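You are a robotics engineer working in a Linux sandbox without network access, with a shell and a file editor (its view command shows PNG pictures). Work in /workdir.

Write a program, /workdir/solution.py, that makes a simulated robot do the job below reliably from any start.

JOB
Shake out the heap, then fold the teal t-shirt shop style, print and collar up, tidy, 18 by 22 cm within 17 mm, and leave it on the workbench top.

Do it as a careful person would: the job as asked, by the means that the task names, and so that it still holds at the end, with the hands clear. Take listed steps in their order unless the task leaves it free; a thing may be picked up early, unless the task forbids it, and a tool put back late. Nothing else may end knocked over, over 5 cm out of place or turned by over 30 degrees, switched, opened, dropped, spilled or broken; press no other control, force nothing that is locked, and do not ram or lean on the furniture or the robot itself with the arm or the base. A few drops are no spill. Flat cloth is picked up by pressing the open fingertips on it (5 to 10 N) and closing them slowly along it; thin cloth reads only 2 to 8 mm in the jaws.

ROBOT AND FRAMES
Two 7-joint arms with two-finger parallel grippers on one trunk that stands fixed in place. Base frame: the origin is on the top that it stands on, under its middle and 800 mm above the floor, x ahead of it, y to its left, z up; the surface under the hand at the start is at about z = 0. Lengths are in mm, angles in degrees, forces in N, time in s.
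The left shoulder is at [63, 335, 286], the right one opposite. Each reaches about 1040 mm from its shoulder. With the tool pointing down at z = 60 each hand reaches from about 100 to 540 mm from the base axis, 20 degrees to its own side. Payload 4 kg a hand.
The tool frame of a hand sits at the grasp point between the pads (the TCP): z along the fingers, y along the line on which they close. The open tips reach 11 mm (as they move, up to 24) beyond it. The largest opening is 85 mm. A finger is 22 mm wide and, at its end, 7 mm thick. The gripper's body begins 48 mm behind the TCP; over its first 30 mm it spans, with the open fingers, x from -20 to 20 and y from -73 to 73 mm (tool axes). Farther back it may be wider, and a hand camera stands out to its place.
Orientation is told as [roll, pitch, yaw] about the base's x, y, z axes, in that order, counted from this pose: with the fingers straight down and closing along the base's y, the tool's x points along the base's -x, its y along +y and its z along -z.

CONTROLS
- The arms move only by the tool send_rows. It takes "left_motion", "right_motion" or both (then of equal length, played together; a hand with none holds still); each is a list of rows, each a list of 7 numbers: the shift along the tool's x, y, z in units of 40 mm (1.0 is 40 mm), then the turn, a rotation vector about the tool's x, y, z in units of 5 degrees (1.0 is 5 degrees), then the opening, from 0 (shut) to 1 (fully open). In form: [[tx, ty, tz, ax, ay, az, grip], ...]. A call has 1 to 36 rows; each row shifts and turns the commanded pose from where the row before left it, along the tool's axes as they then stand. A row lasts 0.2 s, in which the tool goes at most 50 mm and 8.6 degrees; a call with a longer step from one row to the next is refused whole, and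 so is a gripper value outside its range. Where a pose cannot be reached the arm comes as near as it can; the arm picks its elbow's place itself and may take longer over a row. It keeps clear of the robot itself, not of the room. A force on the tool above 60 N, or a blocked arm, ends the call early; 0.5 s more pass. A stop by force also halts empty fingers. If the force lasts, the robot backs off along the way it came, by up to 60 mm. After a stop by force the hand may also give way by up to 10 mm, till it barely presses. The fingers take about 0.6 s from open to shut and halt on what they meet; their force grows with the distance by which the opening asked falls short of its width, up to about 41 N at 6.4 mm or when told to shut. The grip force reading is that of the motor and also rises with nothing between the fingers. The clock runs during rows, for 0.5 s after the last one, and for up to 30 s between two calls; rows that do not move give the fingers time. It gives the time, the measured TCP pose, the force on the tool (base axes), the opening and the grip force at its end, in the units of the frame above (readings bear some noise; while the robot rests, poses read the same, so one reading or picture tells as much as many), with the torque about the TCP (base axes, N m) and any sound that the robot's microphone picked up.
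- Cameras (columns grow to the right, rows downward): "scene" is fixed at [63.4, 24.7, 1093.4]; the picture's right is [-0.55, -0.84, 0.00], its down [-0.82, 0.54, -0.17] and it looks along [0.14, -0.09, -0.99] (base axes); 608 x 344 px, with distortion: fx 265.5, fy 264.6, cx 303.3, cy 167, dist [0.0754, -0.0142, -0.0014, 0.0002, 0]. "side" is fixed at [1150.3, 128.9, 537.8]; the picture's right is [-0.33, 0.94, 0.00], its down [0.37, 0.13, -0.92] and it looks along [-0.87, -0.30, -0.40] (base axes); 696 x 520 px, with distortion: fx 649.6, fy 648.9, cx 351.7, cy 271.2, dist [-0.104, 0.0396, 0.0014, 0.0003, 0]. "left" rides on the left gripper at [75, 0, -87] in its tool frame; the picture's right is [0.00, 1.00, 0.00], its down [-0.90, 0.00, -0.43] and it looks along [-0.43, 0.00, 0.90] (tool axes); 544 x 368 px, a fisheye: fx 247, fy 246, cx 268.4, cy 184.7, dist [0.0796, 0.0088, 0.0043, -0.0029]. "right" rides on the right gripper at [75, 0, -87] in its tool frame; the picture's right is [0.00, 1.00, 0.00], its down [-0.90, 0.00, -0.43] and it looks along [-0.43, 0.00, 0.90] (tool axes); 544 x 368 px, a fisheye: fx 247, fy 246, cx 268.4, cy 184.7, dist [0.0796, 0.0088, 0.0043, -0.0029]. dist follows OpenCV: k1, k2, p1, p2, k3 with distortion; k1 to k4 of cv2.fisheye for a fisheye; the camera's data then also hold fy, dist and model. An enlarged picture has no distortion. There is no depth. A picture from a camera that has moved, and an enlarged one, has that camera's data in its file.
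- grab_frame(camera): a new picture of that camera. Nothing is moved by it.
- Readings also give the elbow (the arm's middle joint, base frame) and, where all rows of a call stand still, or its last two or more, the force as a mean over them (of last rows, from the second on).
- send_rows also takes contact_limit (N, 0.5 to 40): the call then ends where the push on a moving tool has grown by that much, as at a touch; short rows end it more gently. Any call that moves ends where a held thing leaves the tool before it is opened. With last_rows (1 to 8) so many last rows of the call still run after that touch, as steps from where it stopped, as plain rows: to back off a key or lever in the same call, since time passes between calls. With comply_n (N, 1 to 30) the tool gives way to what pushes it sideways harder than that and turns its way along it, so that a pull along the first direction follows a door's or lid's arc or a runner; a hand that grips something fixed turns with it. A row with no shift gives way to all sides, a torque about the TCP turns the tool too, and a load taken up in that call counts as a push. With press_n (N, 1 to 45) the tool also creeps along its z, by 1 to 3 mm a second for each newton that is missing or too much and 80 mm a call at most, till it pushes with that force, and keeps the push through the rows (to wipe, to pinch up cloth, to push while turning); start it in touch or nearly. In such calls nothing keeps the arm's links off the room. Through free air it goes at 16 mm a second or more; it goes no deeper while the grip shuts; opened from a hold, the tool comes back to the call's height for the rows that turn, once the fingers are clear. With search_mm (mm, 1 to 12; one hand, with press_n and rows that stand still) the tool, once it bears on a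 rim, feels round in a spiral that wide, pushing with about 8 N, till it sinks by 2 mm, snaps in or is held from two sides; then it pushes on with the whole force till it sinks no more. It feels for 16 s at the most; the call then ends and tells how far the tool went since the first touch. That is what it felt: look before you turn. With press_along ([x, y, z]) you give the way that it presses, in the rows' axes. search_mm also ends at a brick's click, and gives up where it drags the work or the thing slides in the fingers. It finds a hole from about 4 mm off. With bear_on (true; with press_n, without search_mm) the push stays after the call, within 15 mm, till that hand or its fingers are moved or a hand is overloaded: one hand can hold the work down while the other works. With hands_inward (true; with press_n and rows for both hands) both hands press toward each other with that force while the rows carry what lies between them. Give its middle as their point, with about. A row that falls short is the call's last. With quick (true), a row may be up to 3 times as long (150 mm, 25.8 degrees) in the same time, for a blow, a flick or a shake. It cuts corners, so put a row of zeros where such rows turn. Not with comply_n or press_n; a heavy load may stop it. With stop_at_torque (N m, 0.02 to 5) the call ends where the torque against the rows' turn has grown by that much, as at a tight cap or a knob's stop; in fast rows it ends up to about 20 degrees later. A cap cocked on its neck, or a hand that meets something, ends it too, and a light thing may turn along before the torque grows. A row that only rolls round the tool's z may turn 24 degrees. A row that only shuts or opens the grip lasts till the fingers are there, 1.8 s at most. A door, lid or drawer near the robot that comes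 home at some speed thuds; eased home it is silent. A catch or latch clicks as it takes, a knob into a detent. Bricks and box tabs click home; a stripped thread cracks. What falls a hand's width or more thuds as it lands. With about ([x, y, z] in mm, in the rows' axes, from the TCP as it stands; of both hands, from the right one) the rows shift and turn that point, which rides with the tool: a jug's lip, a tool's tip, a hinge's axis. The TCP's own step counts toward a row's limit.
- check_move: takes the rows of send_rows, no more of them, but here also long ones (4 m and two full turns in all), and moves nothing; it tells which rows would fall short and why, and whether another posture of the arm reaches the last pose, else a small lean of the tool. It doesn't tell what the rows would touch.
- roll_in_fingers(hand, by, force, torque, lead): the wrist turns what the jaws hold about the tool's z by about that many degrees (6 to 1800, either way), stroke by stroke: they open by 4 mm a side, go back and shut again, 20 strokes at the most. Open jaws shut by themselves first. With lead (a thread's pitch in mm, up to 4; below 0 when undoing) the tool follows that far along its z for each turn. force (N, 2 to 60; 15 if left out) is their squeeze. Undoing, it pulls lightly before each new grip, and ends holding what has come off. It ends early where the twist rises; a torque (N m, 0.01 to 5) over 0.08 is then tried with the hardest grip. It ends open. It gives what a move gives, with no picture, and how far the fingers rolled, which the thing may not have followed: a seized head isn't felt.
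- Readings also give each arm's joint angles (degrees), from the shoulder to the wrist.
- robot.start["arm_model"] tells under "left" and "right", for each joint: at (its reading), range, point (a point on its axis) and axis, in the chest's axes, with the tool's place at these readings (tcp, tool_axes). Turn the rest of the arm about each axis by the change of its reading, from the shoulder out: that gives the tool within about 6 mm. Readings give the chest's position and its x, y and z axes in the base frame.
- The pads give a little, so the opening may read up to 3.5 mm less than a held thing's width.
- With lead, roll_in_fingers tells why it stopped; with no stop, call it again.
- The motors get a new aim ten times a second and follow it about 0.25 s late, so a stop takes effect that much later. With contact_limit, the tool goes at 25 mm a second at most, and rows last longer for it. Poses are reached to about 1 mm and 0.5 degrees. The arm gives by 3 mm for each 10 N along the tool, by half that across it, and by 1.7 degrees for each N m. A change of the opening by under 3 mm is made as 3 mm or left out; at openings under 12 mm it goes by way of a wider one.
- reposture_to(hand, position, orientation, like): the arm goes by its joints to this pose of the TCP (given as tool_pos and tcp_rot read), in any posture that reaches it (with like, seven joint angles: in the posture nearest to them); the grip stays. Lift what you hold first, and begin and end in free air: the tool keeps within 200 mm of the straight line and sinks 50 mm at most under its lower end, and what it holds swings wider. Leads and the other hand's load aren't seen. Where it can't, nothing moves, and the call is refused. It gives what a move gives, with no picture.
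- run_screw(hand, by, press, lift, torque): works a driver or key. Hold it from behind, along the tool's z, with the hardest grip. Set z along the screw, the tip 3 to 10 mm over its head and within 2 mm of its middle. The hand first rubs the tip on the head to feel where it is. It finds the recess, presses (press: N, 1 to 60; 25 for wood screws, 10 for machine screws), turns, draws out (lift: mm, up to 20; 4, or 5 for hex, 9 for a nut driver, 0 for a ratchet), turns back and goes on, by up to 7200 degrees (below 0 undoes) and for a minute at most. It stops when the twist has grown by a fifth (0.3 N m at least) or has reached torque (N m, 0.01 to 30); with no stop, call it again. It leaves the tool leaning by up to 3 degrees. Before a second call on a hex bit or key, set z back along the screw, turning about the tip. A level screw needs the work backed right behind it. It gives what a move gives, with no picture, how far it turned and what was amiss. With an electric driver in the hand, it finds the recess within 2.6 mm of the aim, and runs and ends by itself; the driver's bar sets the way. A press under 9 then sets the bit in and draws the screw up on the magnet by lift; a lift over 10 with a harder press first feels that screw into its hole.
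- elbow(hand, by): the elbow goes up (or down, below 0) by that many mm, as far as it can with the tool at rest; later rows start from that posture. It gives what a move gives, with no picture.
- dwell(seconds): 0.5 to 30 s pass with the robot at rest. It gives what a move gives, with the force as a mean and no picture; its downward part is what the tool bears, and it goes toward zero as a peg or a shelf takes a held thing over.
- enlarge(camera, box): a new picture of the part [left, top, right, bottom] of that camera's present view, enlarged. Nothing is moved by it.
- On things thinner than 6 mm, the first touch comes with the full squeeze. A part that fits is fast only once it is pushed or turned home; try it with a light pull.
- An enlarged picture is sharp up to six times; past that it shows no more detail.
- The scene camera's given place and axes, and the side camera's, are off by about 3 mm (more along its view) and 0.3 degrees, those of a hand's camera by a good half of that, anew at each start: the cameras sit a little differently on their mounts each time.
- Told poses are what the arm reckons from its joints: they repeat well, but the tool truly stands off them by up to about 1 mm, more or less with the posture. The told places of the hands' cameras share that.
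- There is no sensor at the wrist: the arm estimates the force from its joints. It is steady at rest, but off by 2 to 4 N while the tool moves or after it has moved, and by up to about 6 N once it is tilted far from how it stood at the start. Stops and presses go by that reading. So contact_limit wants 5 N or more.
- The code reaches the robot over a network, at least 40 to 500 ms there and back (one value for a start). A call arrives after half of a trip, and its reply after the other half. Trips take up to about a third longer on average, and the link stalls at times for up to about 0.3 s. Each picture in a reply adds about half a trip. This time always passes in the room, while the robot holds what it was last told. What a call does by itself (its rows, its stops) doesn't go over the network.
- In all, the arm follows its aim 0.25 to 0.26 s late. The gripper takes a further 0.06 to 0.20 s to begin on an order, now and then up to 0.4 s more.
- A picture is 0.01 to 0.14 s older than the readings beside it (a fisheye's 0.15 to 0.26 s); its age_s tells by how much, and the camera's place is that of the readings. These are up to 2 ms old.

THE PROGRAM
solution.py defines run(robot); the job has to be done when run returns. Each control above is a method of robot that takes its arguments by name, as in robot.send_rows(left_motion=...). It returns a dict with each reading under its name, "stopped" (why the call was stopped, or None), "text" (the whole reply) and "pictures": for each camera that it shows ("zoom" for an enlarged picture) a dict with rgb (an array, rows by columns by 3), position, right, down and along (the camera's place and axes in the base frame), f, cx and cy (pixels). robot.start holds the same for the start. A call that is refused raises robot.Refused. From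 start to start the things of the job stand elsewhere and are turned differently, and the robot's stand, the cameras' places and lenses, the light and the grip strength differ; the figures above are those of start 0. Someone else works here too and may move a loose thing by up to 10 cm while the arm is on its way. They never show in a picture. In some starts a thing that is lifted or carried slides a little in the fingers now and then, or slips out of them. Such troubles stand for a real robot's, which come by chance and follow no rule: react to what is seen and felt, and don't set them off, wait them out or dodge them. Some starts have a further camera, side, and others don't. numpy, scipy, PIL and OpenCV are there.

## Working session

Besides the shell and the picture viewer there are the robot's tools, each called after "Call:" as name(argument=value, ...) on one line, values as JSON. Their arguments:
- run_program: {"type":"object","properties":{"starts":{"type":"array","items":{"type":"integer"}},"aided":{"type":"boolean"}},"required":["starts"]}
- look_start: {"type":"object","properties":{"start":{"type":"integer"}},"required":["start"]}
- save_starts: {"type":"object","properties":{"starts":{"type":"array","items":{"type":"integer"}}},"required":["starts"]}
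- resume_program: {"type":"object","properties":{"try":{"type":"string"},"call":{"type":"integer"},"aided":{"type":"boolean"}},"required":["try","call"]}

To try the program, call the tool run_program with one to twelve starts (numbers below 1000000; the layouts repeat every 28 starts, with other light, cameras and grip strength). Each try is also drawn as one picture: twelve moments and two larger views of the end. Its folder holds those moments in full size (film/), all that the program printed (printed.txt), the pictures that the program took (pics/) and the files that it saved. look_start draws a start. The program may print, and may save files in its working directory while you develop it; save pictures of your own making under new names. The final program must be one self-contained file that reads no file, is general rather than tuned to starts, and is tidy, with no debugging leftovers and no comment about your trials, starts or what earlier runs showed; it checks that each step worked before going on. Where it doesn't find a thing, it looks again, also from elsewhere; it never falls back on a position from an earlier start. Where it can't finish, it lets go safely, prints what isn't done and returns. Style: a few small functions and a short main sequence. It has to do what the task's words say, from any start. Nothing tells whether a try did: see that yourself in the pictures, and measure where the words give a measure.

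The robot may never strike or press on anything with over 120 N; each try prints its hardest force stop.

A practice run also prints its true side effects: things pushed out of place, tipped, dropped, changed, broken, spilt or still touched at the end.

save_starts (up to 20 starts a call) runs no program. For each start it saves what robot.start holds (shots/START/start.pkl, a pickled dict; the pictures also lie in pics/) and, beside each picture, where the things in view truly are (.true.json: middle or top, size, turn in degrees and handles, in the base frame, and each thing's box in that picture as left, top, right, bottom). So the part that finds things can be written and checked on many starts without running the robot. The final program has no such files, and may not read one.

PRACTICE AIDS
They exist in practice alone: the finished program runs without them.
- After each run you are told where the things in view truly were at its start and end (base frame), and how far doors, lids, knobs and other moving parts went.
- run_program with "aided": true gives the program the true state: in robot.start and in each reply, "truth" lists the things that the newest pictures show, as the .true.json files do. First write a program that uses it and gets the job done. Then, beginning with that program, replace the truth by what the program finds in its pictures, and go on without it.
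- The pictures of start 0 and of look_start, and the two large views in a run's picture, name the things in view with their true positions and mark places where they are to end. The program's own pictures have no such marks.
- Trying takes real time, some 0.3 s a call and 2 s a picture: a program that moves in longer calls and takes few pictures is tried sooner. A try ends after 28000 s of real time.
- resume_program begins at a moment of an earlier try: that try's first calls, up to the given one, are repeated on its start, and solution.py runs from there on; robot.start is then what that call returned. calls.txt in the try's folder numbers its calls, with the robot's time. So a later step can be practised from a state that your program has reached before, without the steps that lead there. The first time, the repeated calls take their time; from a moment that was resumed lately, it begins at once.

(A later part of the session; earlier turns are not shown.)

```bash
cd /workdir && cat dev/shirt.py dev/paths.py
```

```text
# ---------------------------------------------------------------- the shirt

def both_sides(half):
    half = np.array(half, float)
    return np.vstack([half, half[::-1] * [-1, 1]])


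COLLAR, HEM, SIDE = 13.0, -418.0, 155.0
INSET, TIP_INSET = 26.0, 32.0    # how far inside an edge or a tip the cloth is held
OUTLINE = both_sides([(10, -3), (30, 0), (52, COLLAR), (62, 4), (143, -34), (200, -72), (249, -115),
                      (189, -187), (SIDE, -170), (SIDE, HEM)])
RIM = along(OUTLINE, 6)
BODY = RIM[np.where(RIM[:, 1] > -190, np.abs(RIM[:, 0]) < 120, True)]
HEM_END, SHOULDERS = RIM[RIM[:, 1] < -300], RIM[RIM[:, 1] > -60]
CUFF = RIM[(RIM[:, 0] > 150) & (RIM[:, 1] > -215)] - OUTLINE[6]
PRINT = np.mgrid[-56:57:4, -212:-95:4].reshape(2, -1).T
COVER = np.vstack([along(OUTLINE, 50), np.mgrid[-90:91:60, -360:-59:60].reshape(2, -1).T])


class Sight:
    """The shirt's silhouette on the bench. The scene camera counts only where no hand's camera sees."""

    def __init__(self, view, middle):
        self.grid = Grid(middle, 1020, 2)
        teal, seen, light = np.zeros((3, self.grid.count, self.grid.count), np.float32)
        for rgb, clear, close in view.layers(self.grid, 4):
            weight = clear * (1.0 if close else 0.01)
            cloth = largest_part(bridge(is_teal(rgb), 5), 4)
            teal, seen, light = teal + weight * cloth, seen + weight, light + weight * rgb[..., 0]
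        self.take(largest_part(bridge(teal > 0.6 * seen, 4)))
        if self.area:
            self.hidden = (seen[grow(self.mask, 4) & ~self.mask] == 0).mean()
            light /= seen + 1e-6
            self.printed = grow(self.mask, -2) & (light > 1.8 * np.median(light[self.mask]))

    def take(self, mask):
        self.mask, self.area = mask, mask.sum() * self.grid.cell ** 2
        self.depth = cv2.GaussianBlur(depth_in(mask), (0, 0), 1) * self.grid.cell
        if self.area:
            self.middle = self.grid.xy[mask].mean(0)
            self.rim = self.grid.xy[mask & ~grow(mask, -1)]
            self.hull = cv2.convexHull(self.rim.astype(np.float32))[:, 0].astype(float)

    def depth_at(self, xy):
        cells = self.grid.cells(xy).astype(np.float32).reshape(1, -1, 2)
        return cv2.remap(self.depth, cells, None, cv2.INTER_LINEAR, borderMode=cv2.BORDER_REPLICATE)[0]

    def shows_print(self):
        return self.printed.sum() * self.grid.cell ** 2 > 4000

    def print_offset(self, frame):
        """How far to the side the print lies in a frame."""
        return abs(np.percentile(within(frame, self.grid.xy[self.printed])[:, 0], [3, 97]).mean())

    def collar_slant(self, frame):
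        """How much farther one peak of the folded shirt's collar reaches than the other."""
        x, y = within(frame, self.rim).T
        return abs(y[x < -20].min() - y[x > 20].min())

    def face_up(self, frame):
        return self.grid.read(self.printed, place(frame, PRINT)).mean() > 0.035

    def fit(self, angles=range(0, 360, 4)):
        """The frame, at about one of some angles, in which most of the shirt's outline lies on the silhouette's edge."""
        fits = [least_squares(lambda f: self.depth_at(place(f, RIM)), frame, loss="arctan", f_scale=7,
                              jac=self.slopes, max_nfev=25) for frame in self.guesses(angles)]
        return min(fits, key=lambda fit: fit.cost).x

    def slopes(self, frame):
        steps = np.diag([1, 1, 0.3])
        return np.stack([(self.depth_at(place(frame + d, RIM)) - self.depth_at(place(frame - d, RIM)))
                         / (2 * d.sum()) for d in steps], -1)

    def guesses(self, angles):
        coarse = cv2.GaussianBlur(self.mask.astype(np.float32), (0, 0), 4)[::3, ::3]
        edges = 0.004 * coarse - cv2.Laplacian(coarse, -1)
        centre, found = np.array([0, HEM / 2]), []
        for angle in angles:
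            turned = place(np.array([0.0, 0.0, angle]), np.vstack([OUTLINE, (0, 0)]) - centre)
            stencil = np.zeros((101, 101), np.float32)
            cv2.fillPoly(stencil, [np.rint(turned[:-1] / (3 * self.grid.cell) + 50).astype(np.int32)], 1)
            _, score, _, cell = cv2.minMaxLoc(cv2.filter2D(edges, -1, stencil, borderType=cv2.BORDER_CONSTANT))
            found.append((score, *(self.grid.place(3 * np.array(cell)) + turned[-1]), angle))
        return np.array(sorted(found, reverse=True))[:8, 1:]

    def matches(self, frame, points):
        """The share of some outline points that lie on the silhouette's edge."""
        return (np.abs(self.depth_at(place(frame, points))) < 11).mean()

    def edge(self, frame, mark):
        """The place to pinch the rim near a mark (a point and the way outward there)."""
        point, outward = place(frame, mark[:1])[0], place(frame * (0, 0, 1), mark[1:])[0]
        offsets = self.rim - point
        score = offsets @ outward - (offsets @ across(outward)) ** 2 / 40 - 3 * over(norm(offsets) - 60)
        return self.rim[np.argmax(score)] - INSET * outward

    def bounds(self, frame, y=0, reach=np.inf):
        """The silhouette's lowest and highest x and y in a frame; if so wanted, of its part near some y."""
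        rim = within(frame, self.rim)
        offsets = np.abs(rim[:, 1] - y)
        rim = rim[offsets <= offsets.min() + reach]
        return np.array([rim.min(0), rim.max(0)])

    def squared(self, frame):
        """The frame, near a given one, along the sides of the silhouette's rectangle."""
        down, right = np.gradient(cv2.GaussianBlur(self.depth, (0, 0), 3))
        normals = (right + 1j * down)[np.abs(self.depth) < 3]
        angle = frame[2] + wrap(np.angle((normals ** 4).sum(), deg=True) / 4 - frame[2], 90)
        low, high = self.bounds(np.array([0, 0, angle]))
        return np.append(place(np.array([0, 0, angle]), [((low[0] + high[0]) / 2, high[1] - COLLAR)])[0], angle)

    def tip(self, point):
        """A place to pinch the tip of cloth at a point of the rim, and the way that the tip points."""
        near = self.grid.xy[self.mask & (norm(self.grid.xy - point) < 45)]
        outward = unit(point - near.mean(0))
        return point - TIP_INSET * outward, outward

    def tips(self):
        """Corners of the silhouette, each with how blunt it is."""
        cover = cv2.GaussianBlur(self.mask.astype(np.float32), (0, 0), 20 / self.grid.cell)
        corners, found = self.hull, []
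        while len(corners):
            blunt = self.grid.read(cover, corners)
            found.append((corners[np.argmin(blunt)], blunt.min()))
            corners = corners[norm(corners - found[-1][0]) > 50]
        return found

    def cuff_likeness(self, point):
        """How well a sleeve's outline fits the rim at a tip, less how well a hem corner's two straight edges do."""
        def shares(outline):
            return (np.abs(self.grid.read(self.depth, place(frames, outline))) < 7).mean(-1)

        frames = np.mgrid[-8:9:4, -8:9:4, :360:3].reshape(3, -1).T + np.append(point, 0)
        edges = shares([(x, 0) for x in range(30, 191, 10)])
        second_edge = edges[np.abs(wrap(frames[:, 2] - frames[np.argmax(edges), 2])) > 20].max()
        return max(shares(CUFF).max(), shares(CUFF * (-1, 1)).max()) - second_edge

    def corners(self, frame, near, reach):
        """How to pinch the silhouette's corners near a point of a frame and near its mirror image, if both are there."""
        found = []
        for point in place(frame, near * np.array([(1, 1), (-1, 1)])):
            corner, blunt = min(self.tips(), key=lambda tip: norm(tip[0] - point) + 300 * tip[1])
            if norm(corner - point) > reach or blunt > 0.42:
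                return None
            found.append(self.tip(corner))
        return found

    def ends(self):
        """The two points of the silhouette that lie farthest apart."""
        distance = norm(self.hull[:, None] - self.hull)
        return self.hull[list(np.unravel_index(np.argmax(distance), distance.shape))]


# ---------------------------------------------------------------- paths, in the cloth's frame

WIDTH, LENGTH, TOLERANCE = 180.0, 220.0, 17.0
OFF_CENTRE = 23.0    # how far from the middle the print may end
CREASE = 85.0    # where the sides are folded; the last fold widens the shirt a little
STRIP, HANG = 480.0, 540.0    # the shirt's length when it hangs from a tip, and the hand's height then
SIDE_BENDS, TOP_BEND = (17.0, 3.0), 18.0    # cloth that a fold's bend takes up
SLACK = 15.0    # how far a pinch moves before the cloth follows it
MIRROR = np.array([-1, 1])

# Marks: places on the outline, each with the way outward there.
SLEEVE = np.array([(245, -112), (1, 0)])
HEM_CORNER = np.array([(SIDE, HEM), (0.71, -0.71)])
HEM_SIDE = np.array([(SIDE, HEM + 20), (1, 0)])
SHOULDER = np.array([(80, -4), (0.42, 0.91)])


def grips_at(*marks):
    return np.array([point - TIP_INSET * outward for point, outward in marks])


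def laying(grips, shape):
    """Both hands' paths from where the cloth hangs from two grips to where it lies drawn out."""
    onward = across(unit(grips[0] - grips[1]))
    onward *= np.sign((grips[0] - shape.mean(0)) @ onward)
    length = grips[0] @ onward - (shape @ onward).min()
    behind = np.array([length + 30, length - 20, 0.72 * length, 0.48 * length, 0.24 * length, 0])
    return at(grips[:, None] - behind[:, None] * onward, np.maximum(behind, 10))


def skirting(frames, paths):
    """Two paths placed in a frame, with the hands drawn together where one of them passes the mast."""
    paths = [place(frames, path) for path in paths]
    span = unit((paths[0] - paths[1])[..., :2])
    for path, inward in zip(paths, (-span, span)):
        clear, past = ((path[..., :2] * way).sum(-1) for way in (inward, across(inward)))
        path[..., :2] += inward * ((clear > 0) * over(np.sqrt(over(125 ** 2 - past ** 2)) - clear))[..., None]
    return paths


def turning(start, end, aside=0, twist=0):
    """Both hands' paths between two pairs of places, as if they held a bar, and the bar's turn up to the end.

    On a detour the bar swerves aside and twists.
    """
    share = np.linspace(0, 1, 6)[1:, None]
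    bulge = np.sin(np.pi * share)
    first, last = (pair[0][..., None, :] - pair[1][..., None, :] for pair in (start, end))
    turns = wrap(heading(last) - heading(first)) * share[:, 0] + twist * bulge[:, 0]
    span = (1 - share) * norm(first[..., :2])[..., None] + share * norm(last[..., :2])[..., None]
    half = at(span * toward(heading(first) + turns), 0) / 2
    begin, finish = ((pair[0] + pair[1])[..., None, :] / 2 for pair in (start, end))
    middle = begin + share * (finish - begin) + at(aside * bulge * across(unit((finish - begin)[..., :2])), 0)
    return (middle + half)[..., :-1, :], (middle - half)[..., :-1, :], turns


def arc(start, end, landing, pull=0):
    """A fold's path from a pinch to its landing. A pull first draws the whole shirt outward, away from the landing."""
    outward, angles = unit(np.subtract(start, end)), np.linspace(0.5, np.pi, 7)
    pulled, end = start + (pull and pull + SLACK) * outward, end + pull * outward
    share = (1 - np.cos(angles)) / 2
    heights = 0.42 * norm(end - pulled) * np.sin(angles) + landing * share
    return np.vstack([at(start, 0), at(pulled, 14), at(pulled + share[:, None] * (end - pulled), heights)])


def side_fold(grips, creases, pull=0):
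    """The paths that fold a side over, held at its sleeve and near its hem. The creases are the fold's x there."""
    return [arc((x, y), (2 * crease - x + np.sign(crease) * bend, y), landing, pull)
            for (x, y), crease, bend, landing in zip(grips, creases, SIDE_BENDS, (16, 12))]


def plain_side_fold(side, pull=0):
    return side_fold(np.array([(188, -112), (SIDE - INSET, HEM + 25)]) * (side, 1), [side * CREASE] * 2, pull)


def dragging(side, by, crease=CREASE):
    """The paths that draw the shirt along the bench by the side that has been folded."""
    return [at(np.linspace((side * (crease - INSET), y), (side * (crease - INSET + SLACK + by), y), 9), [0] + [12] * 8)
            for y in (-80, HEM + 40)]


def top_fold(grips):
    """The paths that turn the collar's end over onto the hem, and draw it taut as it lands."""
    paths = np.array([arc((x, y), (x, 2 * (COLLAR - LENGTH) - y - TOP_BEND), 22) for x, y in grips])
    paths[:, -1, 1] -= SLACK
    return paths


PLAIN_TOP_FOLD = top_fold([(66, -27), (-66, -27)])
HEM_GRIPS = grips_at(HEM_CORNER, HEM_CORNER * MIRROR)
SPREAD_HEM = np.array([(132, -260), (-132, -260)])    # where these lie once the shirt has been laid down by its cuffs

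# The room that the shirt takes: laid down by two far corners; flat, less the edges that may bunch up;
# at its edges and where its shoulders sweep as they land; and with its sides folded.
SPREAD = np.vstack([along(both_sides([(235, 0), (190, -260), (90, -310)]), 50),
                    np.mgrid[-150:151:75, -225:-74:75].reshape(2, -1).T])
FLAT = np.clip(COVER, (-210, HEM), 210) * np.where(COVER[:, 1:] < -190, (0.6, 1), 1)
SWEPT = np.vstack([both_sides([(30, 45), (90, 40), (150, 25), (190, -10)]), along(OUTLINE[8:12], 12)])
BAND = along(both_sides([(CREASE, COLLAR), (CREASE, HEM - 30)]), 60)
```

```bash
cd /workdir && cat dev/plan.py dev/log.py
```

```text
# ---------------------------------------------------------------- choosing places

LIMIT = 380    # the highest cost of a step that is still tried
FOLDS_LIMIT, NO_ROOM = 1500, 2700    # the highest cost of all folds together, and of a place for them
PULLS = (1, 0), (1, 90), (-1, 90)
DRAG = 250    # the cost of the extra step that draws the half folded shirt aside
DETOURS = list(itertools.product((0, -70, 70), (0, -60, 60)))
POST = np.array([-35.0, 0.0])    # the mast, seen from above, where it passes the wrists
LEANS = np.mgrid[-30:61:15, 0:29:14].reshape(2, -1).T    # outward, and with the wrist to the arm's own side
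SIDE_LEANS = np.linspace(-35, 35, len(LEANS))[:, None]    # of a pinch, in which both fingertips touch the bench


def other(hand):
    return HANDS[1 - HANDS.index(hand)]


def keep_off(distance, least):
    return 20 * over(least - 15 - distance) + 7 * over(least - distance) + 0.5 * over(least + 50 - distance)


def lean_cost(lean, height):
    return lean * np.where(height < 100, 0.6, 0.2) + 5 * over(lean - 32 - height / 4) + 15 * over(lean - 42 - height / 4)


def clash(a, b):
    """The cost of two arms' nearness. Each is given by its camera and its joints."""
    (camera_a, arm_a), (camera_b, arm_b) = ((links[..., :2, :], links[..., 1:, :]) for links in (a, b))
    return keep_off(np.minimum.reduce([apart(arm_a, arm_b), apart(camera_a, arm_b) + 48, apart(camera_b, arm_a) + 48,
                                       apart(camera_a, camera_b) + 55]), 125)


class Planner:
    """Costs, roughly in mm of shortfall, of places for the hands and the cloth.

    Rough costs see the arms from above; they pick the few places for which the arms' links are worked out.
    """

    def __init__(self, arms, bench):
        self.arms, self.bench, self.sites = arms, bench, None
        self.foot = {h: np.array([at(shoulder, 0), shoulder]) for h, shoulder in arms.shoulder.items()}
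        radius, height, lean = np.meshgrid(np.arange(5, 1500, 10), np.arange(0, 640, 20), np.arange(-35, 71, 5),
                                           indexing="ij")
        shoulder, ahead = arms.shoulder["left"], np.array([1.0, 0.0])
        strain = arm_links(shoulder, at(shoulder[:2] + radius[..., None] * ahead, height), lean[..., None] * ahead)[1]
        self.table = (3 * strain + lean_cost(np.abs(lean), height)).min(-1)

    def extent(self, hand, tips):
        """How far out the arm reaches, seen from above: near its base the wrist lies beyond the fingers."""
        offset = (tips - self.arms.shoulder[hand])[..., :2]
        return self.arms.shoulder[hand][:2] + unit(offset) * np.maximum(norm(offset), 275)[..., None]

    def tight(self, hand, tips):
        """The cost of places for the fingers: near things on the bench, the robot's feet or the bench's rim."""
        room, free, inland = (self.bench.read(name, tips) for name in ("room", "free", "inland"))
        low = (3 * over(48 - np.where(tips[..., 2] <= 10, room, free)) + 0.7 * over(80 - free) + 0.2 * over(60 - inland)
               + keep_off(norm(tips[..., :2]), 115))
        share = np.clip((140 - tips[..., 2]) / 80, 0, 1)
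        return (share * low + (1 - share) * 4 * over(40 - inland) + 20 * over(-inland) * (tips[..., 2] == 0)
                + keep_off(norm((tips - self.arms.shoulder[hand])[..., :2]), 150)
                + 8 * over(np.abs(self.arms.bearing(hand, tips)) - 135))

    def effort(self, hand, tips):
        """The rough cost of places for one hand."""
        shoulder, extent = self.arms.shoulder[hand], self.extent(hand, tips)
        radius = np.minimum(norm((tips - shoulder)[..., :2]), 1490)
        mast, base = (gap(post, shoulder, extent) for post in (POST, self.arms.shoulder[other(hand)]))
        return (self.table[(radius / 10).astype(int), np.rint(tips[..., 2] / 20).astype(int)] + self.tight(hand, tips)
                + keep_off(mast, 110) + keep_off(base, 135) + 4 * over(-50 - self.bench.read("aloft", extent)))

    def crowding(self, left, right):
        """The rough cost of the arms' nearness to each other."""
        a, b = (self.arms.shoulder[h][:2] for h in HANDS)
        left, right = self.extent("left", left), self.extent("right", right)

        def parted(p, q, start, end):
            return ((p - start) * across(end - start)).sum(-1) * ((q - start) * across(end - start)).sum(-1) < 0

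        distance = np.minimum(gap(left, b, right), gap(right, a, left))
        return 7 * over(140 - np.where(parted(a, left, b, right) & parted(b, right, a, left), -distance, distance))

    def posture(self, hand, p, yawed=True):
        """An arm's camera and joints at poses, and the cost of these. Their yaws may be left open."""
        tips, leans, foot = p[..., :3], p[..., 4:6], self.foot[other(hand)]
        links, strain = arm_links(self.arms.shoulder[hand], tips, leans)
        cost = (4 * strain + 15 * over(strain - 20) + lean_cost(norm(leans), tips[..., 2]) + self.tight(hand, tips)
                + keep_off(apart(links, MAST), 105) + keep_off(apart(links, foot), 125)
                + 4 * over(-90 - self.bench.read("aloft", links[..., 1, :])))
        low, high = self.arms.yaw_range(hand, links, leans)
        links = np.concatenate([links[..., :1, :] - at(yawed * 80 * toward(p[..., None, 3]), 0), links], -2)
        if yawed:
            twist, knuckles = np.maximum(low - p[..., 3], p[..., 3] - high), 65 * toward(p[..., 3] + 90)
            free = np.minimum(*(self.bench.read("free", tips[..., :2] + side * knuckles) for side in (1, -1)))
            cost += 0.15 * over(twist + 60) + np.where(tips[..., 2] == 0, 8, 2) * over(twist)
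            cost += np.where(tips[..., 2] < 40, 4 * over(25 - free) + 0.5 * over(50 - free), 0)
            cost += sum(3 * over(90 - apart(links[..., :2, :], post)) for post in (MAST, *self.foot.values()))
        return links, cost

    def square_yaw(self, hand, path, beside):
        """The yaw that closes along a path: with the camera away from the other hand, if the last joint allows."""
        yaw, away = (heading(p[..., i, :] - path[..., 1, :])[..., None] for p, i in ((path, -1), (beside, 1)))
        yaw, middles = away + wrap(yaw + 90 - away, 180), self.arms.bearing(hand, path) + 180
        yaw += 180 * (np.abs(wrap(yaw - middles)).max(-1, keepdims=True) > 145)
        return middles[..., :1] + wrap(yaw - middles[..., :1])

    def leaning(self, paths, square=False):
        """The costs along a path for each hand, and the poses in which the hands keep clear of each other.

        A square pinch at a path's start closes along the path, so the hand can only lean to the side there.
        """
        options, each = [], np.arange(paths[0].size // 3)
        for hand, path, beside in zip(HANDS, paths, paths[::-1]):
            shoulder = self.arms.shoulder[hand]
            outward = unit((path - shoulder)[..., None, :2])
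            leans = LEANS[:, :1] * outward - np.sign(shoulder[1]) * LEANS[:, 1:] * across(outward)
            yaw = self.square_yaw(hand, path, beside) if square else np.zeros(1)
            if square:
                leans[..., 0, :, :] = SIDE_LEANS * toward(yaw)
            poses = pose(path[..., None, :], yaw[..., None], leans).reshape(len(each), -1, 7)
            options.append((poses, *self.posture(hand, poses, square)))
        poses, links, costs = zip(*options)
        picks = [cost.argmin(1) for cost in costs]
        for i in (0, 1, 0):
            fixed = each, picks[1 - i]
            total = costs[i] + costs[1 - i][fixed][:, None] + clash(links[i], links[1 - i][fixed][:, None])
            picks[i] = total.argmin(1)
        return total.min(1).reshape(paths[0].shape[:-1]), [p[each, pick] for p, pick in zip(poses, picks)]

    def paths(self, left, right, rough=False, square=False):
        """The cost of one path for each hand: its worst point, and a little of the rest."""
        if rough:
            cost = 0.5 * (self.effort("left", left) + self.effort("right", right)) + 0.1 * self.crowding(left, right)
        else:
            cost = self.leaning((left, right), square)[0] + 0.05 * self.crowding(left, right)
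        return cost.max(-1) + 0.3 * cost.mean(-1)

    def folding(self, frames, paths, rough=False):
        """The costs of a fold's two paths in a frame: with the left hand on the first, and on the second."""
        paths = [place(frames, path[[0, 1, 3, 5, 6, -1]]) for path in paths]
        costs = np.array([self.paths(*order, rough, square=True) for order in (paths, paths[::-1])])
        return costs + 4 * over(costs - LIMIT) + 3 * over(40 - self.bench.read("free", sum(paths)[..., 1, :] / 2))

    def finishing(self, frames, side, pull, rough=False):
        """The cost of what is left once the shirt has been pulled to one side and that side has been folded."""
        frames = at(place(frames, [(side * pull, 0)])[..., 0, :], frames[..., 2])
        return (0.3 * pull + self.cramped(place(frames, BAND), 30)
                + sum(self.folding(frames, fold, rough).min(0) for fold in (plain_side_fold(-side), PLAIN_TOP_FOLD)))

    def dragged(self, frames, side, by):
        """The cost of what is left once one side has been folded, if the shirt is then drawn to that side."""
        return DRAG + self.folding(frames, dragging(side, by)).min(0) + self.finishing(frames, side, by)

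    def cramped(self, points, margin=15):
        """The cost of cloth that lies at some points: worst against the robot or a thing, milder over the bench's rim."""
        posts = np.min([norm(points - post[:2]) for post in (MAST[0], *self.arms.shoulder.values())], 0)
        short = over(margin - self.bench.read("room", points))
        return (2 * short.max(-1) + 5 * short.mean(-1) + 10 * over(72 - posts.min(-1)) + 40 * over(58 - posts.min(-1))
                + 10 * over(-self.bench.read("free", points).min(-1)))

    def places(self, shape, cost, margin=15, count=300):
        """Good frames for cloth of some shape, several at each angle, with their costs."""
        spots = self.bench.spots(0, 4)
        spots, found = spots[norm(spots - (250, 0)) < 800], []
        for angle in np.arange(-180, 180, 7.5):
            cramped = self.cramped(place(at(spots, angle), shape), margin)
            free = np.argsort(cramped)[:(cramped < 2 * cramped.min() + 700).sum()]
            frames = at(spots[free], angle)
            rough = cramped[free] + cost(frames, True)
            found += [(rough[i] + 15 * rank, *frames[i]) for rank, i in enumerate(np.argsort(rough)[:20])]
        frames = np.array(sorted(found))[:count, 1:]
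        return frames, self.cramped(place(frames, shape), margin) + cost(frames, False)

    def site(self, frames, rough=False):
        """The cost of all that is done to the flat shirt in a frame. Its edge may lean on the mast's foot."""
        swept = place(frames, SWEPT)
        touching = (8 * over(72 - norm(swept))).max(-1) + (25 * over(-self.bench.read("free", swept)) * (norm(swept) > 100)).max(-1)
        costs = [self.folding(frames, plain_side_fold(side, pull), rough).min(0) + self.finishing(frames, side, pull, rough)
                 for side, pull in PULLS[:1 if rough else None]]
        if not rough and np.min(costs) > 2 * DRAG:
            costs += [self.folding(frames, plain_side_fold(side)).min(0) + self.dragged(frames, side, 65) for side in (1, -1)]
        return touching + np.min(costs, 0)

    def fold_places(self):
        """The frames in which the flat shirt can best be folded, with their costs."""
        if self.sites is None:
            frames, costs = self.places(FLAT, self.site, count=220)
            frames = frames[np.argsort(costs)]
            shifted = place(frames[:12], [(-16, 0), (-8, 0), (8, 0), (16, 0)])
            self.sites = np.vstack([frames[:70], *at(shifted, frames[:12, 2:])])
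        sites, costs = self.sites, self.cramped(place(self.sites, FLAT)) + self.site(self.sites)
        if costs.min() > NO_ROOM:
            self.sites = None
        return sites[np.argsort(costs)], np.sort(costs)

    def leads(self, held, ends, detours=DETOURS):
        """The best ways to carry the cloth from two places to two ends: each hand's path, the turn, and what it costs."""
        options, costs = [], []
        for aside, twist in detours:
            left, right, turns = turning(at(held, 200), ends, aside, twist)
            brushing = 3 * over(30 - self.bench.read("free", np.linspace(left, right, 5))).max((0, -1))
            options.append((left, right, turns, brushing + 0.2 * abs(aside) + 0.3 * abs(twist) + 0.15 * np.abs(turns[..., -1])))
            costs.append(options[-1][-1] + self.paths(left, right, rough=True))
        best = np.argmin(costs, 0)
        return [np.array(part)[(best, *np.indices(best.shape))] for part in zip(*options)]

    def lay(self, frames, paths, held=None, rough=False):
        """The cost of taking cloth that is held at two places to two paths in a frame, and along them."""
        ways, carrying = skirting(frames, [path[[0, 2, 4, 5]] for path in paths]), 0
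        if held is not None:
            *leads, _, carrying = self.leads(held, [way[..., 0, :] for way in ways], DETOURS[:1 if rough else None])
            ways = [np.concatenate(parts, -2) for parts in zip(leads, ways)]
        return self.paths(*ways, rough) + carrying

    def hem_lay(self, held, step, frames, folding):
        """The best of some frames in which to lay the shirt by its hem, with what the lay and the folds there cost."""
        costs = self.lay(frames, laying(HEM_GRIPS[::step], COVER), held)
        best = np.argmin(costs + 6 * over(costs - LIMIT) + folding)
        return frames[best], costs[best], folding[best]

    def sleeve_hand(self):
        """The hand that had best hold the shirt's own left side."""
        sites = self.fold_places()
        left, right = (sum(self.hem_lay(None, step, *sites)[1:]) for step in (-1, 1))
        note(f"sleeve hand {left:.0f} {right:.0f} best place {sites[0][0].round()} {sites[1][0]:.0f}")
        return "left" if left < right else "right"

    def strip(self, hand, start, head_hand):
        """Where one hand hangs and shakes the shirt, and the frame in which it then draws it out."""
        def cost(frames, rough):
            ends = {h: place(frames, [(0, 0 if h == head_hand else 30 - STRIP, 0)]) for h in HANDS}
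            drawing = self.effort(hand, place(frames, [(0, -STRIP, 300), (0, -STRIP / 2, 160), (0, 0, 0)])).max(-1)
            return (self.paths(*ends.values(), rough) + drawing + 0.1 * self.crowding(*ends.values())[..., 0]
                    + 0.05 * norm(ends[other(head_hand)][..., 0, :2] - start))

        frames, costs = self.places([(0, y) for y in np.linspace(-STRIP, -60, 6)], cost, 110)
        frame = frames[np.argmin(costs)]
        tail, behind = place(frame, [(0, -STRIP), (0, -STRIP - 80)])
        spots = self.bench.spots(0)
        ways = np.concatenate([np.linspace(end, spots, 7, axis=1)[:, 1:] for end in (start, tail)], 1)
        costs = (self.effort(hand, at(spots, HANG)) + self.effort(hand, at(ways, 300)).max(-1)
                 + self.cramped(ways, 100) + 0.1 * norm(spots - start) + 0.3 * norm(spots - behind))
        return spots[np.argmin(costs)], frame

    def grip(self, hand, way, outward, turns=0, beside=None, square=False):
        """A way of poses with its yaws, and its first lean, chosen for a pinch. The other hand's way may lie beside it."""
        swivel, lean = (grid.ravel() for grid in np.meshgrid(np.arange(-90, 91, 10), np.arange(-35, 36, 3.5)))
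        middle = self.arms.bearing(hand, way[0]) + 180
        yaw = middle + wrap(heading(outward) + np.array([[90], [-90]]) + swivel - middle)
        ways = pose(way[:, :3], yaw[..., None] + turns, way[:, 4:6])
        ways[..., 0, 4:6] = lean[:, None] * toward(yaw)
        links, costs = self.posture(hand, ways)
        if beside is not None:
            costs += clash(links, self.posture(other(hand), beside)[0])
        costs -= costs.min((0, 1))
        cost = costs[..., 0] + costs[..., 1:].max(-1, initial=0) + 0.8 * np.abs(swivel) + square * 8 * over(np.abs(swivel) - 15)
        note(f"grip {hand} cost {cost.min():.0f} swivel {swivel[np.argmin(cost) % len(swivel)]} lean {lean[np.argmin(cost) % len(lean)]}")
        return ways[np.unravel_index(np.argmin(cost), cost.shape)]

    def ways(self, paths, outwards, turns=0, square=False):
        """The poses of both hands along paths that begin with a pinch."""
        ways = self.leaning(paths, square)[1]
        for i in (0, 1, 0):
            ways[i] = self.grip(HANDS[i], ways[i], outwards[i], turns, ways[1 - i], square)
        return dict(zip(HANDS, ways))

    def viewpoints(self, target, turn):
        """Poses from which the hands' cameras see a place, for the hands that can get there."""
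        offsets = np.vstack([r * toward(np.arange(turn, turn + 360, 20)) for r in (100, 170, 240, 310, 380)])
        tips = np.vstack([at(target + offsets, z) for z in (330, 380, 430)])
        leans = unit(target - tips[:, :2]) * np.degrees(np.arctan(norm(target - tips[:, :2]) / tips[:, 2]))[:, None]
        plain = 0.5 * (430 - tips[:, 2]) + 2 * over(norm(leans) - 22) + 0.3 * over(-self.bench.read("room", tips) - 60)
        costs = {}
        for hand in HANDS:
            shoulder = self.arms.shoulder[hand]
            links, strain = arm_links(shoulder, tips, leans)
            wrists = links[:, 1]
            clear = np.minimum(gap(POST, shoulder, wrists), gap(POST, wrists, tips))
            costs[hand] = (plain + 10 * strain + 5 * over(185 - clear) + 0.02 * norm((tips - shoulder)[:, :2])
                           + 5 * over(230 - gap(self.arms.shoulder[other(hand)], wrists, tips))
                           + 4 * over(-80 - self.bench.read("aloft", wrists)))
        both = (costs["left"][:, None] + costs["right"] + 4 * self.crowding(tips[:, None], tips)
                + 3 * over(280 - norm(tips[:, None, :2] - tips[:, :2])))
        picks = dict(zip(HANDS, np.unravel_index(np.argmin(both), both.shape)))
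        if both.min() > 260:
            hand = min(HANDS, key=lambda h: costs[h].min())
            picks = {hand: np.argmin(costs[hand])}
        poses = {}
        for hand, i in picks.items():
            middle = self.arms.bearing(hand, tips[i]) + 180
            twist = wrap(heading(leans[i]) + 180 - middle)
            poses[hand] = pose(tips[i], middle + (twist if abs(twist) < 150 else wrap(twist, 180)), leans[i], OPEN)
        return poses

    def parking(self, hand, busy):
        """A resting pose clear of the places that the other hand goes to."""
        shoulder = self.arms.shoulder[hand]
        spots = at(shoulder[:2] + 330 * toward(np.sign(shoulder[1]) * np.arange(-50, 101, 10)), 330)[:, None]
        clear = np.minimum(gap(spots, self.arms.shoulder[other(hand)], busy), gap(busy, shoulder, spots)).min(-1)
        costs = (3 * over(280 - clear) + 0.4 * over(-self.bench.read("room", spots[:, 0]))
                 + 10 * over(-self.bench.read("aloft", spots[:, 0])) + 0.05 * norm(spots[:, 0] - self.arms.now(hand)[:3]))
        spot = spots[np.argmin(costs), 0]
        return self.arms.reach(hand, spot, self.arms.bearing(hand, spot) + 180)


import pickle, time
LOG = None
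class Logged:
    def __init__(s, robot):
        s.r = robot; s.start = robot.start; s.Refused = robot.Refused; s.t0 = time.time(); s.n = 0; s.k = 0; s.truth = None; s.t = 0
        s.f = open('log.pkl', 'wb'); pickle.dump(('start', {}, dict(robot.start)), s.f); s.txt = open('log.txt', 'w')
    def say(s, *a): print(*a, file=s.txt, flush=True)
    def __getattr__(s, name):
        def call(**kw):
            try:
                r = getattr(s.r, name)(**kw)
            except s.Refused as e:
                s.say('REFUSED', name, kw.get('hand'), np.round(kw.get('position', 0)), e); raise
            s.n += 1; s.t = r.get('time_s') or s.t
            pickle.dump((name, kw, dict(r)), s.f); s.f.flush()
            line = f"#{s.n} {name} t={r.get('time_s')} real={time.time()-s.t0:.0f} " + ' '.join(f'{k}={len(v) if "motion" in k else np.round(v).astype(int).tolist() if isinstance(v, list) else v}' for k, v in kw.items() if k != 'orientation')
            if r.get('stopped'): line += f" STOP={r['stopped'][:100]}"
            for h in ('left', 'right'):
                if h + '_tool_pos' in r and (h + '_motion' in kw or kw.get('hand') == h):
                    line += f"\n     {h[0]} p={r[h+'_tool_pos']} r={[round(x) for x in r[h+'_tcp_rot']]} F={r[h+'_force']} w={r[h+'_gripper_width']} g={r[h+'_grip_force']} q={[round(x) for x in r[h+'_joint angles']]}"
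            extra = [l for l in r.get('text', '').split('\n') if not l.startswith(('left_', 'right_', 'chest', 'time_s', 'stopped in')) and 'joints allow' not in l]
            if extra and name not in ('grab_frame', 'enlarge'): line += '\n     ' + ' | '.join(extra)[:300]
            for t in r.get('truth', []):
                if 'shirt' in t['name']: s.truth = t
            s.say(line)
            return r
        return call
def note(text, sight=None, frame=None):
    if LOG is None: return
    LOG.say(f'NOTE #{LOG.n} t={LOG.t}', text)
    if sight is not None:
        LOG.k += 1
        if LOG.truth:
            t = LOG.truth; c = np.array(t['corners'])[:, :2]
            LOG.say(f"TRUTH open={t.get('lies_open')} top={t['top_z']} size={norm(c - np.roll(c, 1, 0)).round()[:2]}", {k: v for k, v in t.items() if k not in ('name', 'box', 'corners', 'lies_open', 'top_z')})
        pickle.dump((text, sight.view.pictures, sight.grid.origin + 510, frame, LOG.truth, LOG.n), open(f'sight{LOG.k:02d}.pkl', 'wb'))
def snap(worker, hand, rad=90):
    p = LOG.start['pictures'].get('side') or SIDE_CAM.setdefault('p', None) or SIDE_CAM.__setitem__('p', LOG.grab_frame(camera='side')['pictures']['side']) or SIDE_CAM['p']
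    P = worker.arms.now(hand)[:3] - UP * (rad - 90); (u, v), r = project(p, P), p['f'] * rad / ((P - p['position']) @ p['along']); H, W = p['rgb'].shape[:2]
    if r < u < W - r and r < v < H - r:
        LOG.enlarge(camera='side', box=[float(x) for x in (max(0, u - 1.3 * r), v - r, min(W, u + 1.3 * r), v + r)])
SIDE_CAM = {}
def instrument(robot):
    global LOG
    LOG = Logged(robot)
    init = Sight.__init__
    def keep(s, view, middle): init(s, view, middle); s.view = view
    Sight.__init__ = keep
    def logged(cls, name):
        f = getattr(cls, name)
        def g(*a, **k):
            t = time.process_time(); r = f(*a, **k); LOG.say('PLAN', name, str(r).replace('\n', ' ')[:60], f'{time.process_time() - t:.1f}s'); return r
        setattr(cls, name, g)
    np.set_printoptions(precision=0, suppress=True)
    for n in ('strip', 'fold_places'): logged(Planner, n)
    if 'variant' in globals(): variant(robot)
    return LOG
IDS = {0: (549, -244), 1: (169, -573), 2: (123, -67), 3: (582, -325), 4: (496, -242), 5: (586, -296), 6: (77, 850), 7: (511, -254), 8: (39, 843), 9: (47, 808), 10: (481, -174), 11: (519, -224), 12: (614, -310), 13: (580, -326), 14: (164, -96), 15: (419, -230), 16: (368, 545), 17: (46, 836), 18: (528, -258), 19: (513, -303), 20: (586, -309), 21: (52, 805), 22: (488, -166), 23: (423, -245), 24: (408, -227), 25: (64, 812), 26: (531, -237), 27: (441, -222)}
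def start_id(robot):
    c = [t for t in robot.start['truth'] if 'shirt' in t['name']][0]['centre'][:2]
    return min(IDS, key=lambda s: norm(np.subtract(IDS[s], c)))
```

```bash
cd /workdir && cat dev/t51.py dev/t50.py dev/lg.sh dev/sub.py
```

```text
from sights import *
import subprocess
R=[]
for run in ('014','015','016','017'):
  for d in sorted(glob.glob(f'runs/{run}_start*')):
    for i,f in enumerate(sorted(glob.glob(f'{d}/sight*.pkl'))):
        if 'made 3' not in pickle.load(open(f,'rb'))[0] or (d.endswith('016_start58') and i>6): continue
        s,v,text,frame,truth,n=sight_of(f); a=[]
        for rgb,clear,close in v.layers(s.grid,20):
            if not close: continue
            red=cv2.GaussianBlur(rgb[...,0].astype('f4'),(0,0),1); t=is_teal(rgb); t&=red<1.35*np.median(red[t&s.mask])
            m=grow(t&clear,-4)&grow(s.mask,-4)
            if m.sum()<1000: continue
            g=cv2.GaussianBlur(np.log(rgb[...,1].astype('f4')+5),(0,0),1.5)
            gr=np.hypot(*np.gradient(g))[m]
            a.append((gr.mean()*100,np.percentile(gr,90)*100,g[m].std()*100, (g[m]<np.median(g[m])-0.25).mean()*100))
        if not a: print("NONE",f,[(c,(cl&s.mask).sum()) for _,cl,c in v.layers(s.grid,20)]); continue
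        R.append((np.mean(a,0),f'{d[5:]}:{i}:-100',truth and truth['top_z'],truth and truth['neck'][2]))
R.sort(key=lambda r:r[0][1])
for r in R: print(r[0].round(1),r[1],r[2],r[3])
subprocess.run(['python3','dev/close.py','9','135',*[r[1] for r in R]])
# top folds: pinch widths/forces and the result
from sights import *
for run in sys.argv[1:]:
  for d in sorted(glob.glob(f'runs/{run}_start*')):
    L=[]; f=open(d+'/log.pkl','rb')
    try:
        while 1:
            n,k,r=pickle.load(f); r.pop('pictures',None); L.append((n,k,r))
    except EOFError: pass
    prev=None
    for f in sorted(glob.glob(f'{d}/sight*.pkl')):
        t=pickle.load(open(f,'rb')); text,n=t[0],t[5]
        if 'made 3' in text and prev and 'made 2' in prev[0]:
            seg=[(i,L[i]) for i in range(prev[1],n) if L[i][0]=='send_rows' and 'left_motion' in L[i][1] and 'right_motion' in L[i][1] and L[i][1]['left_motion'][-1][6]==0]
            s,v,text,frame,truth,n=sight_of(f); dd=np.ptp(s.bounds(frame),axis=0)
            w=lambda r:f"{r['left_gripper_width']:.1f}/{r['right_gripper_width']:.1f}"
            g=lambda r:f"{r['left_grip_force']:2.0f}/{r['right_grip_force']:2.0f}"
            if not seg: continue
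            a,b=seg[0][1][2],seg[-1][1][2]
            sep=lambda r:norm(np.subtract(r['left_tool_pos'],r['right_tool_pos']))
            print(f"{d[5:8]} {d[14:]:>3} {prev[0][5:16]} -> {dd.round()} f{s.area/dd.prod():.2f} s{s.collar_slant(frame):2.0f} | w {w(a)} g {g(a)} Fz {a['left_force'][2]:.0f}/{a['right_force'][2]:.0f} -> {w(b)} g {g(b)} Fz {b['left_force'][2]:.0f}/{b['right_force'][2]:.0f} sep {sep(a):.0f} calls {len(seg)}")
        prev=text,n
#!/bin/sh
# compact log: lg.sh RUN STARTS...
r=$1; shift
for s in "$@"; do echo == $s; grep 'NOTE\|REFUSED\|STOP=\|leant' runs/${r}_start$s/log.txt | grep -v ' grip \|option\|sleeve hand\|as much as was asked\| body \| end$' | sed 's/NOTE //; s/ folding -//; s/  */ /g; s/\. / /g; s/\.\]/]/g' | cut -c1-150 | uniq; done
def sub(f,*pairs):
    f='/workdir/dev/'+f; s=open(f).read()
    for a,b in zip(pairs[::2],pairs[1::2]):
        assert a in s,(f,a); s=s.replace(a,b)
    open(f,'w').write(s)
def cut(f,a,b,new):
    f='/workdir/dev/'+f; s=open(f).read(); i=s.index(a); j=s.index(b,i) if b else len(s); open(f,'w').write(s[:i]+new+s[j:])
```

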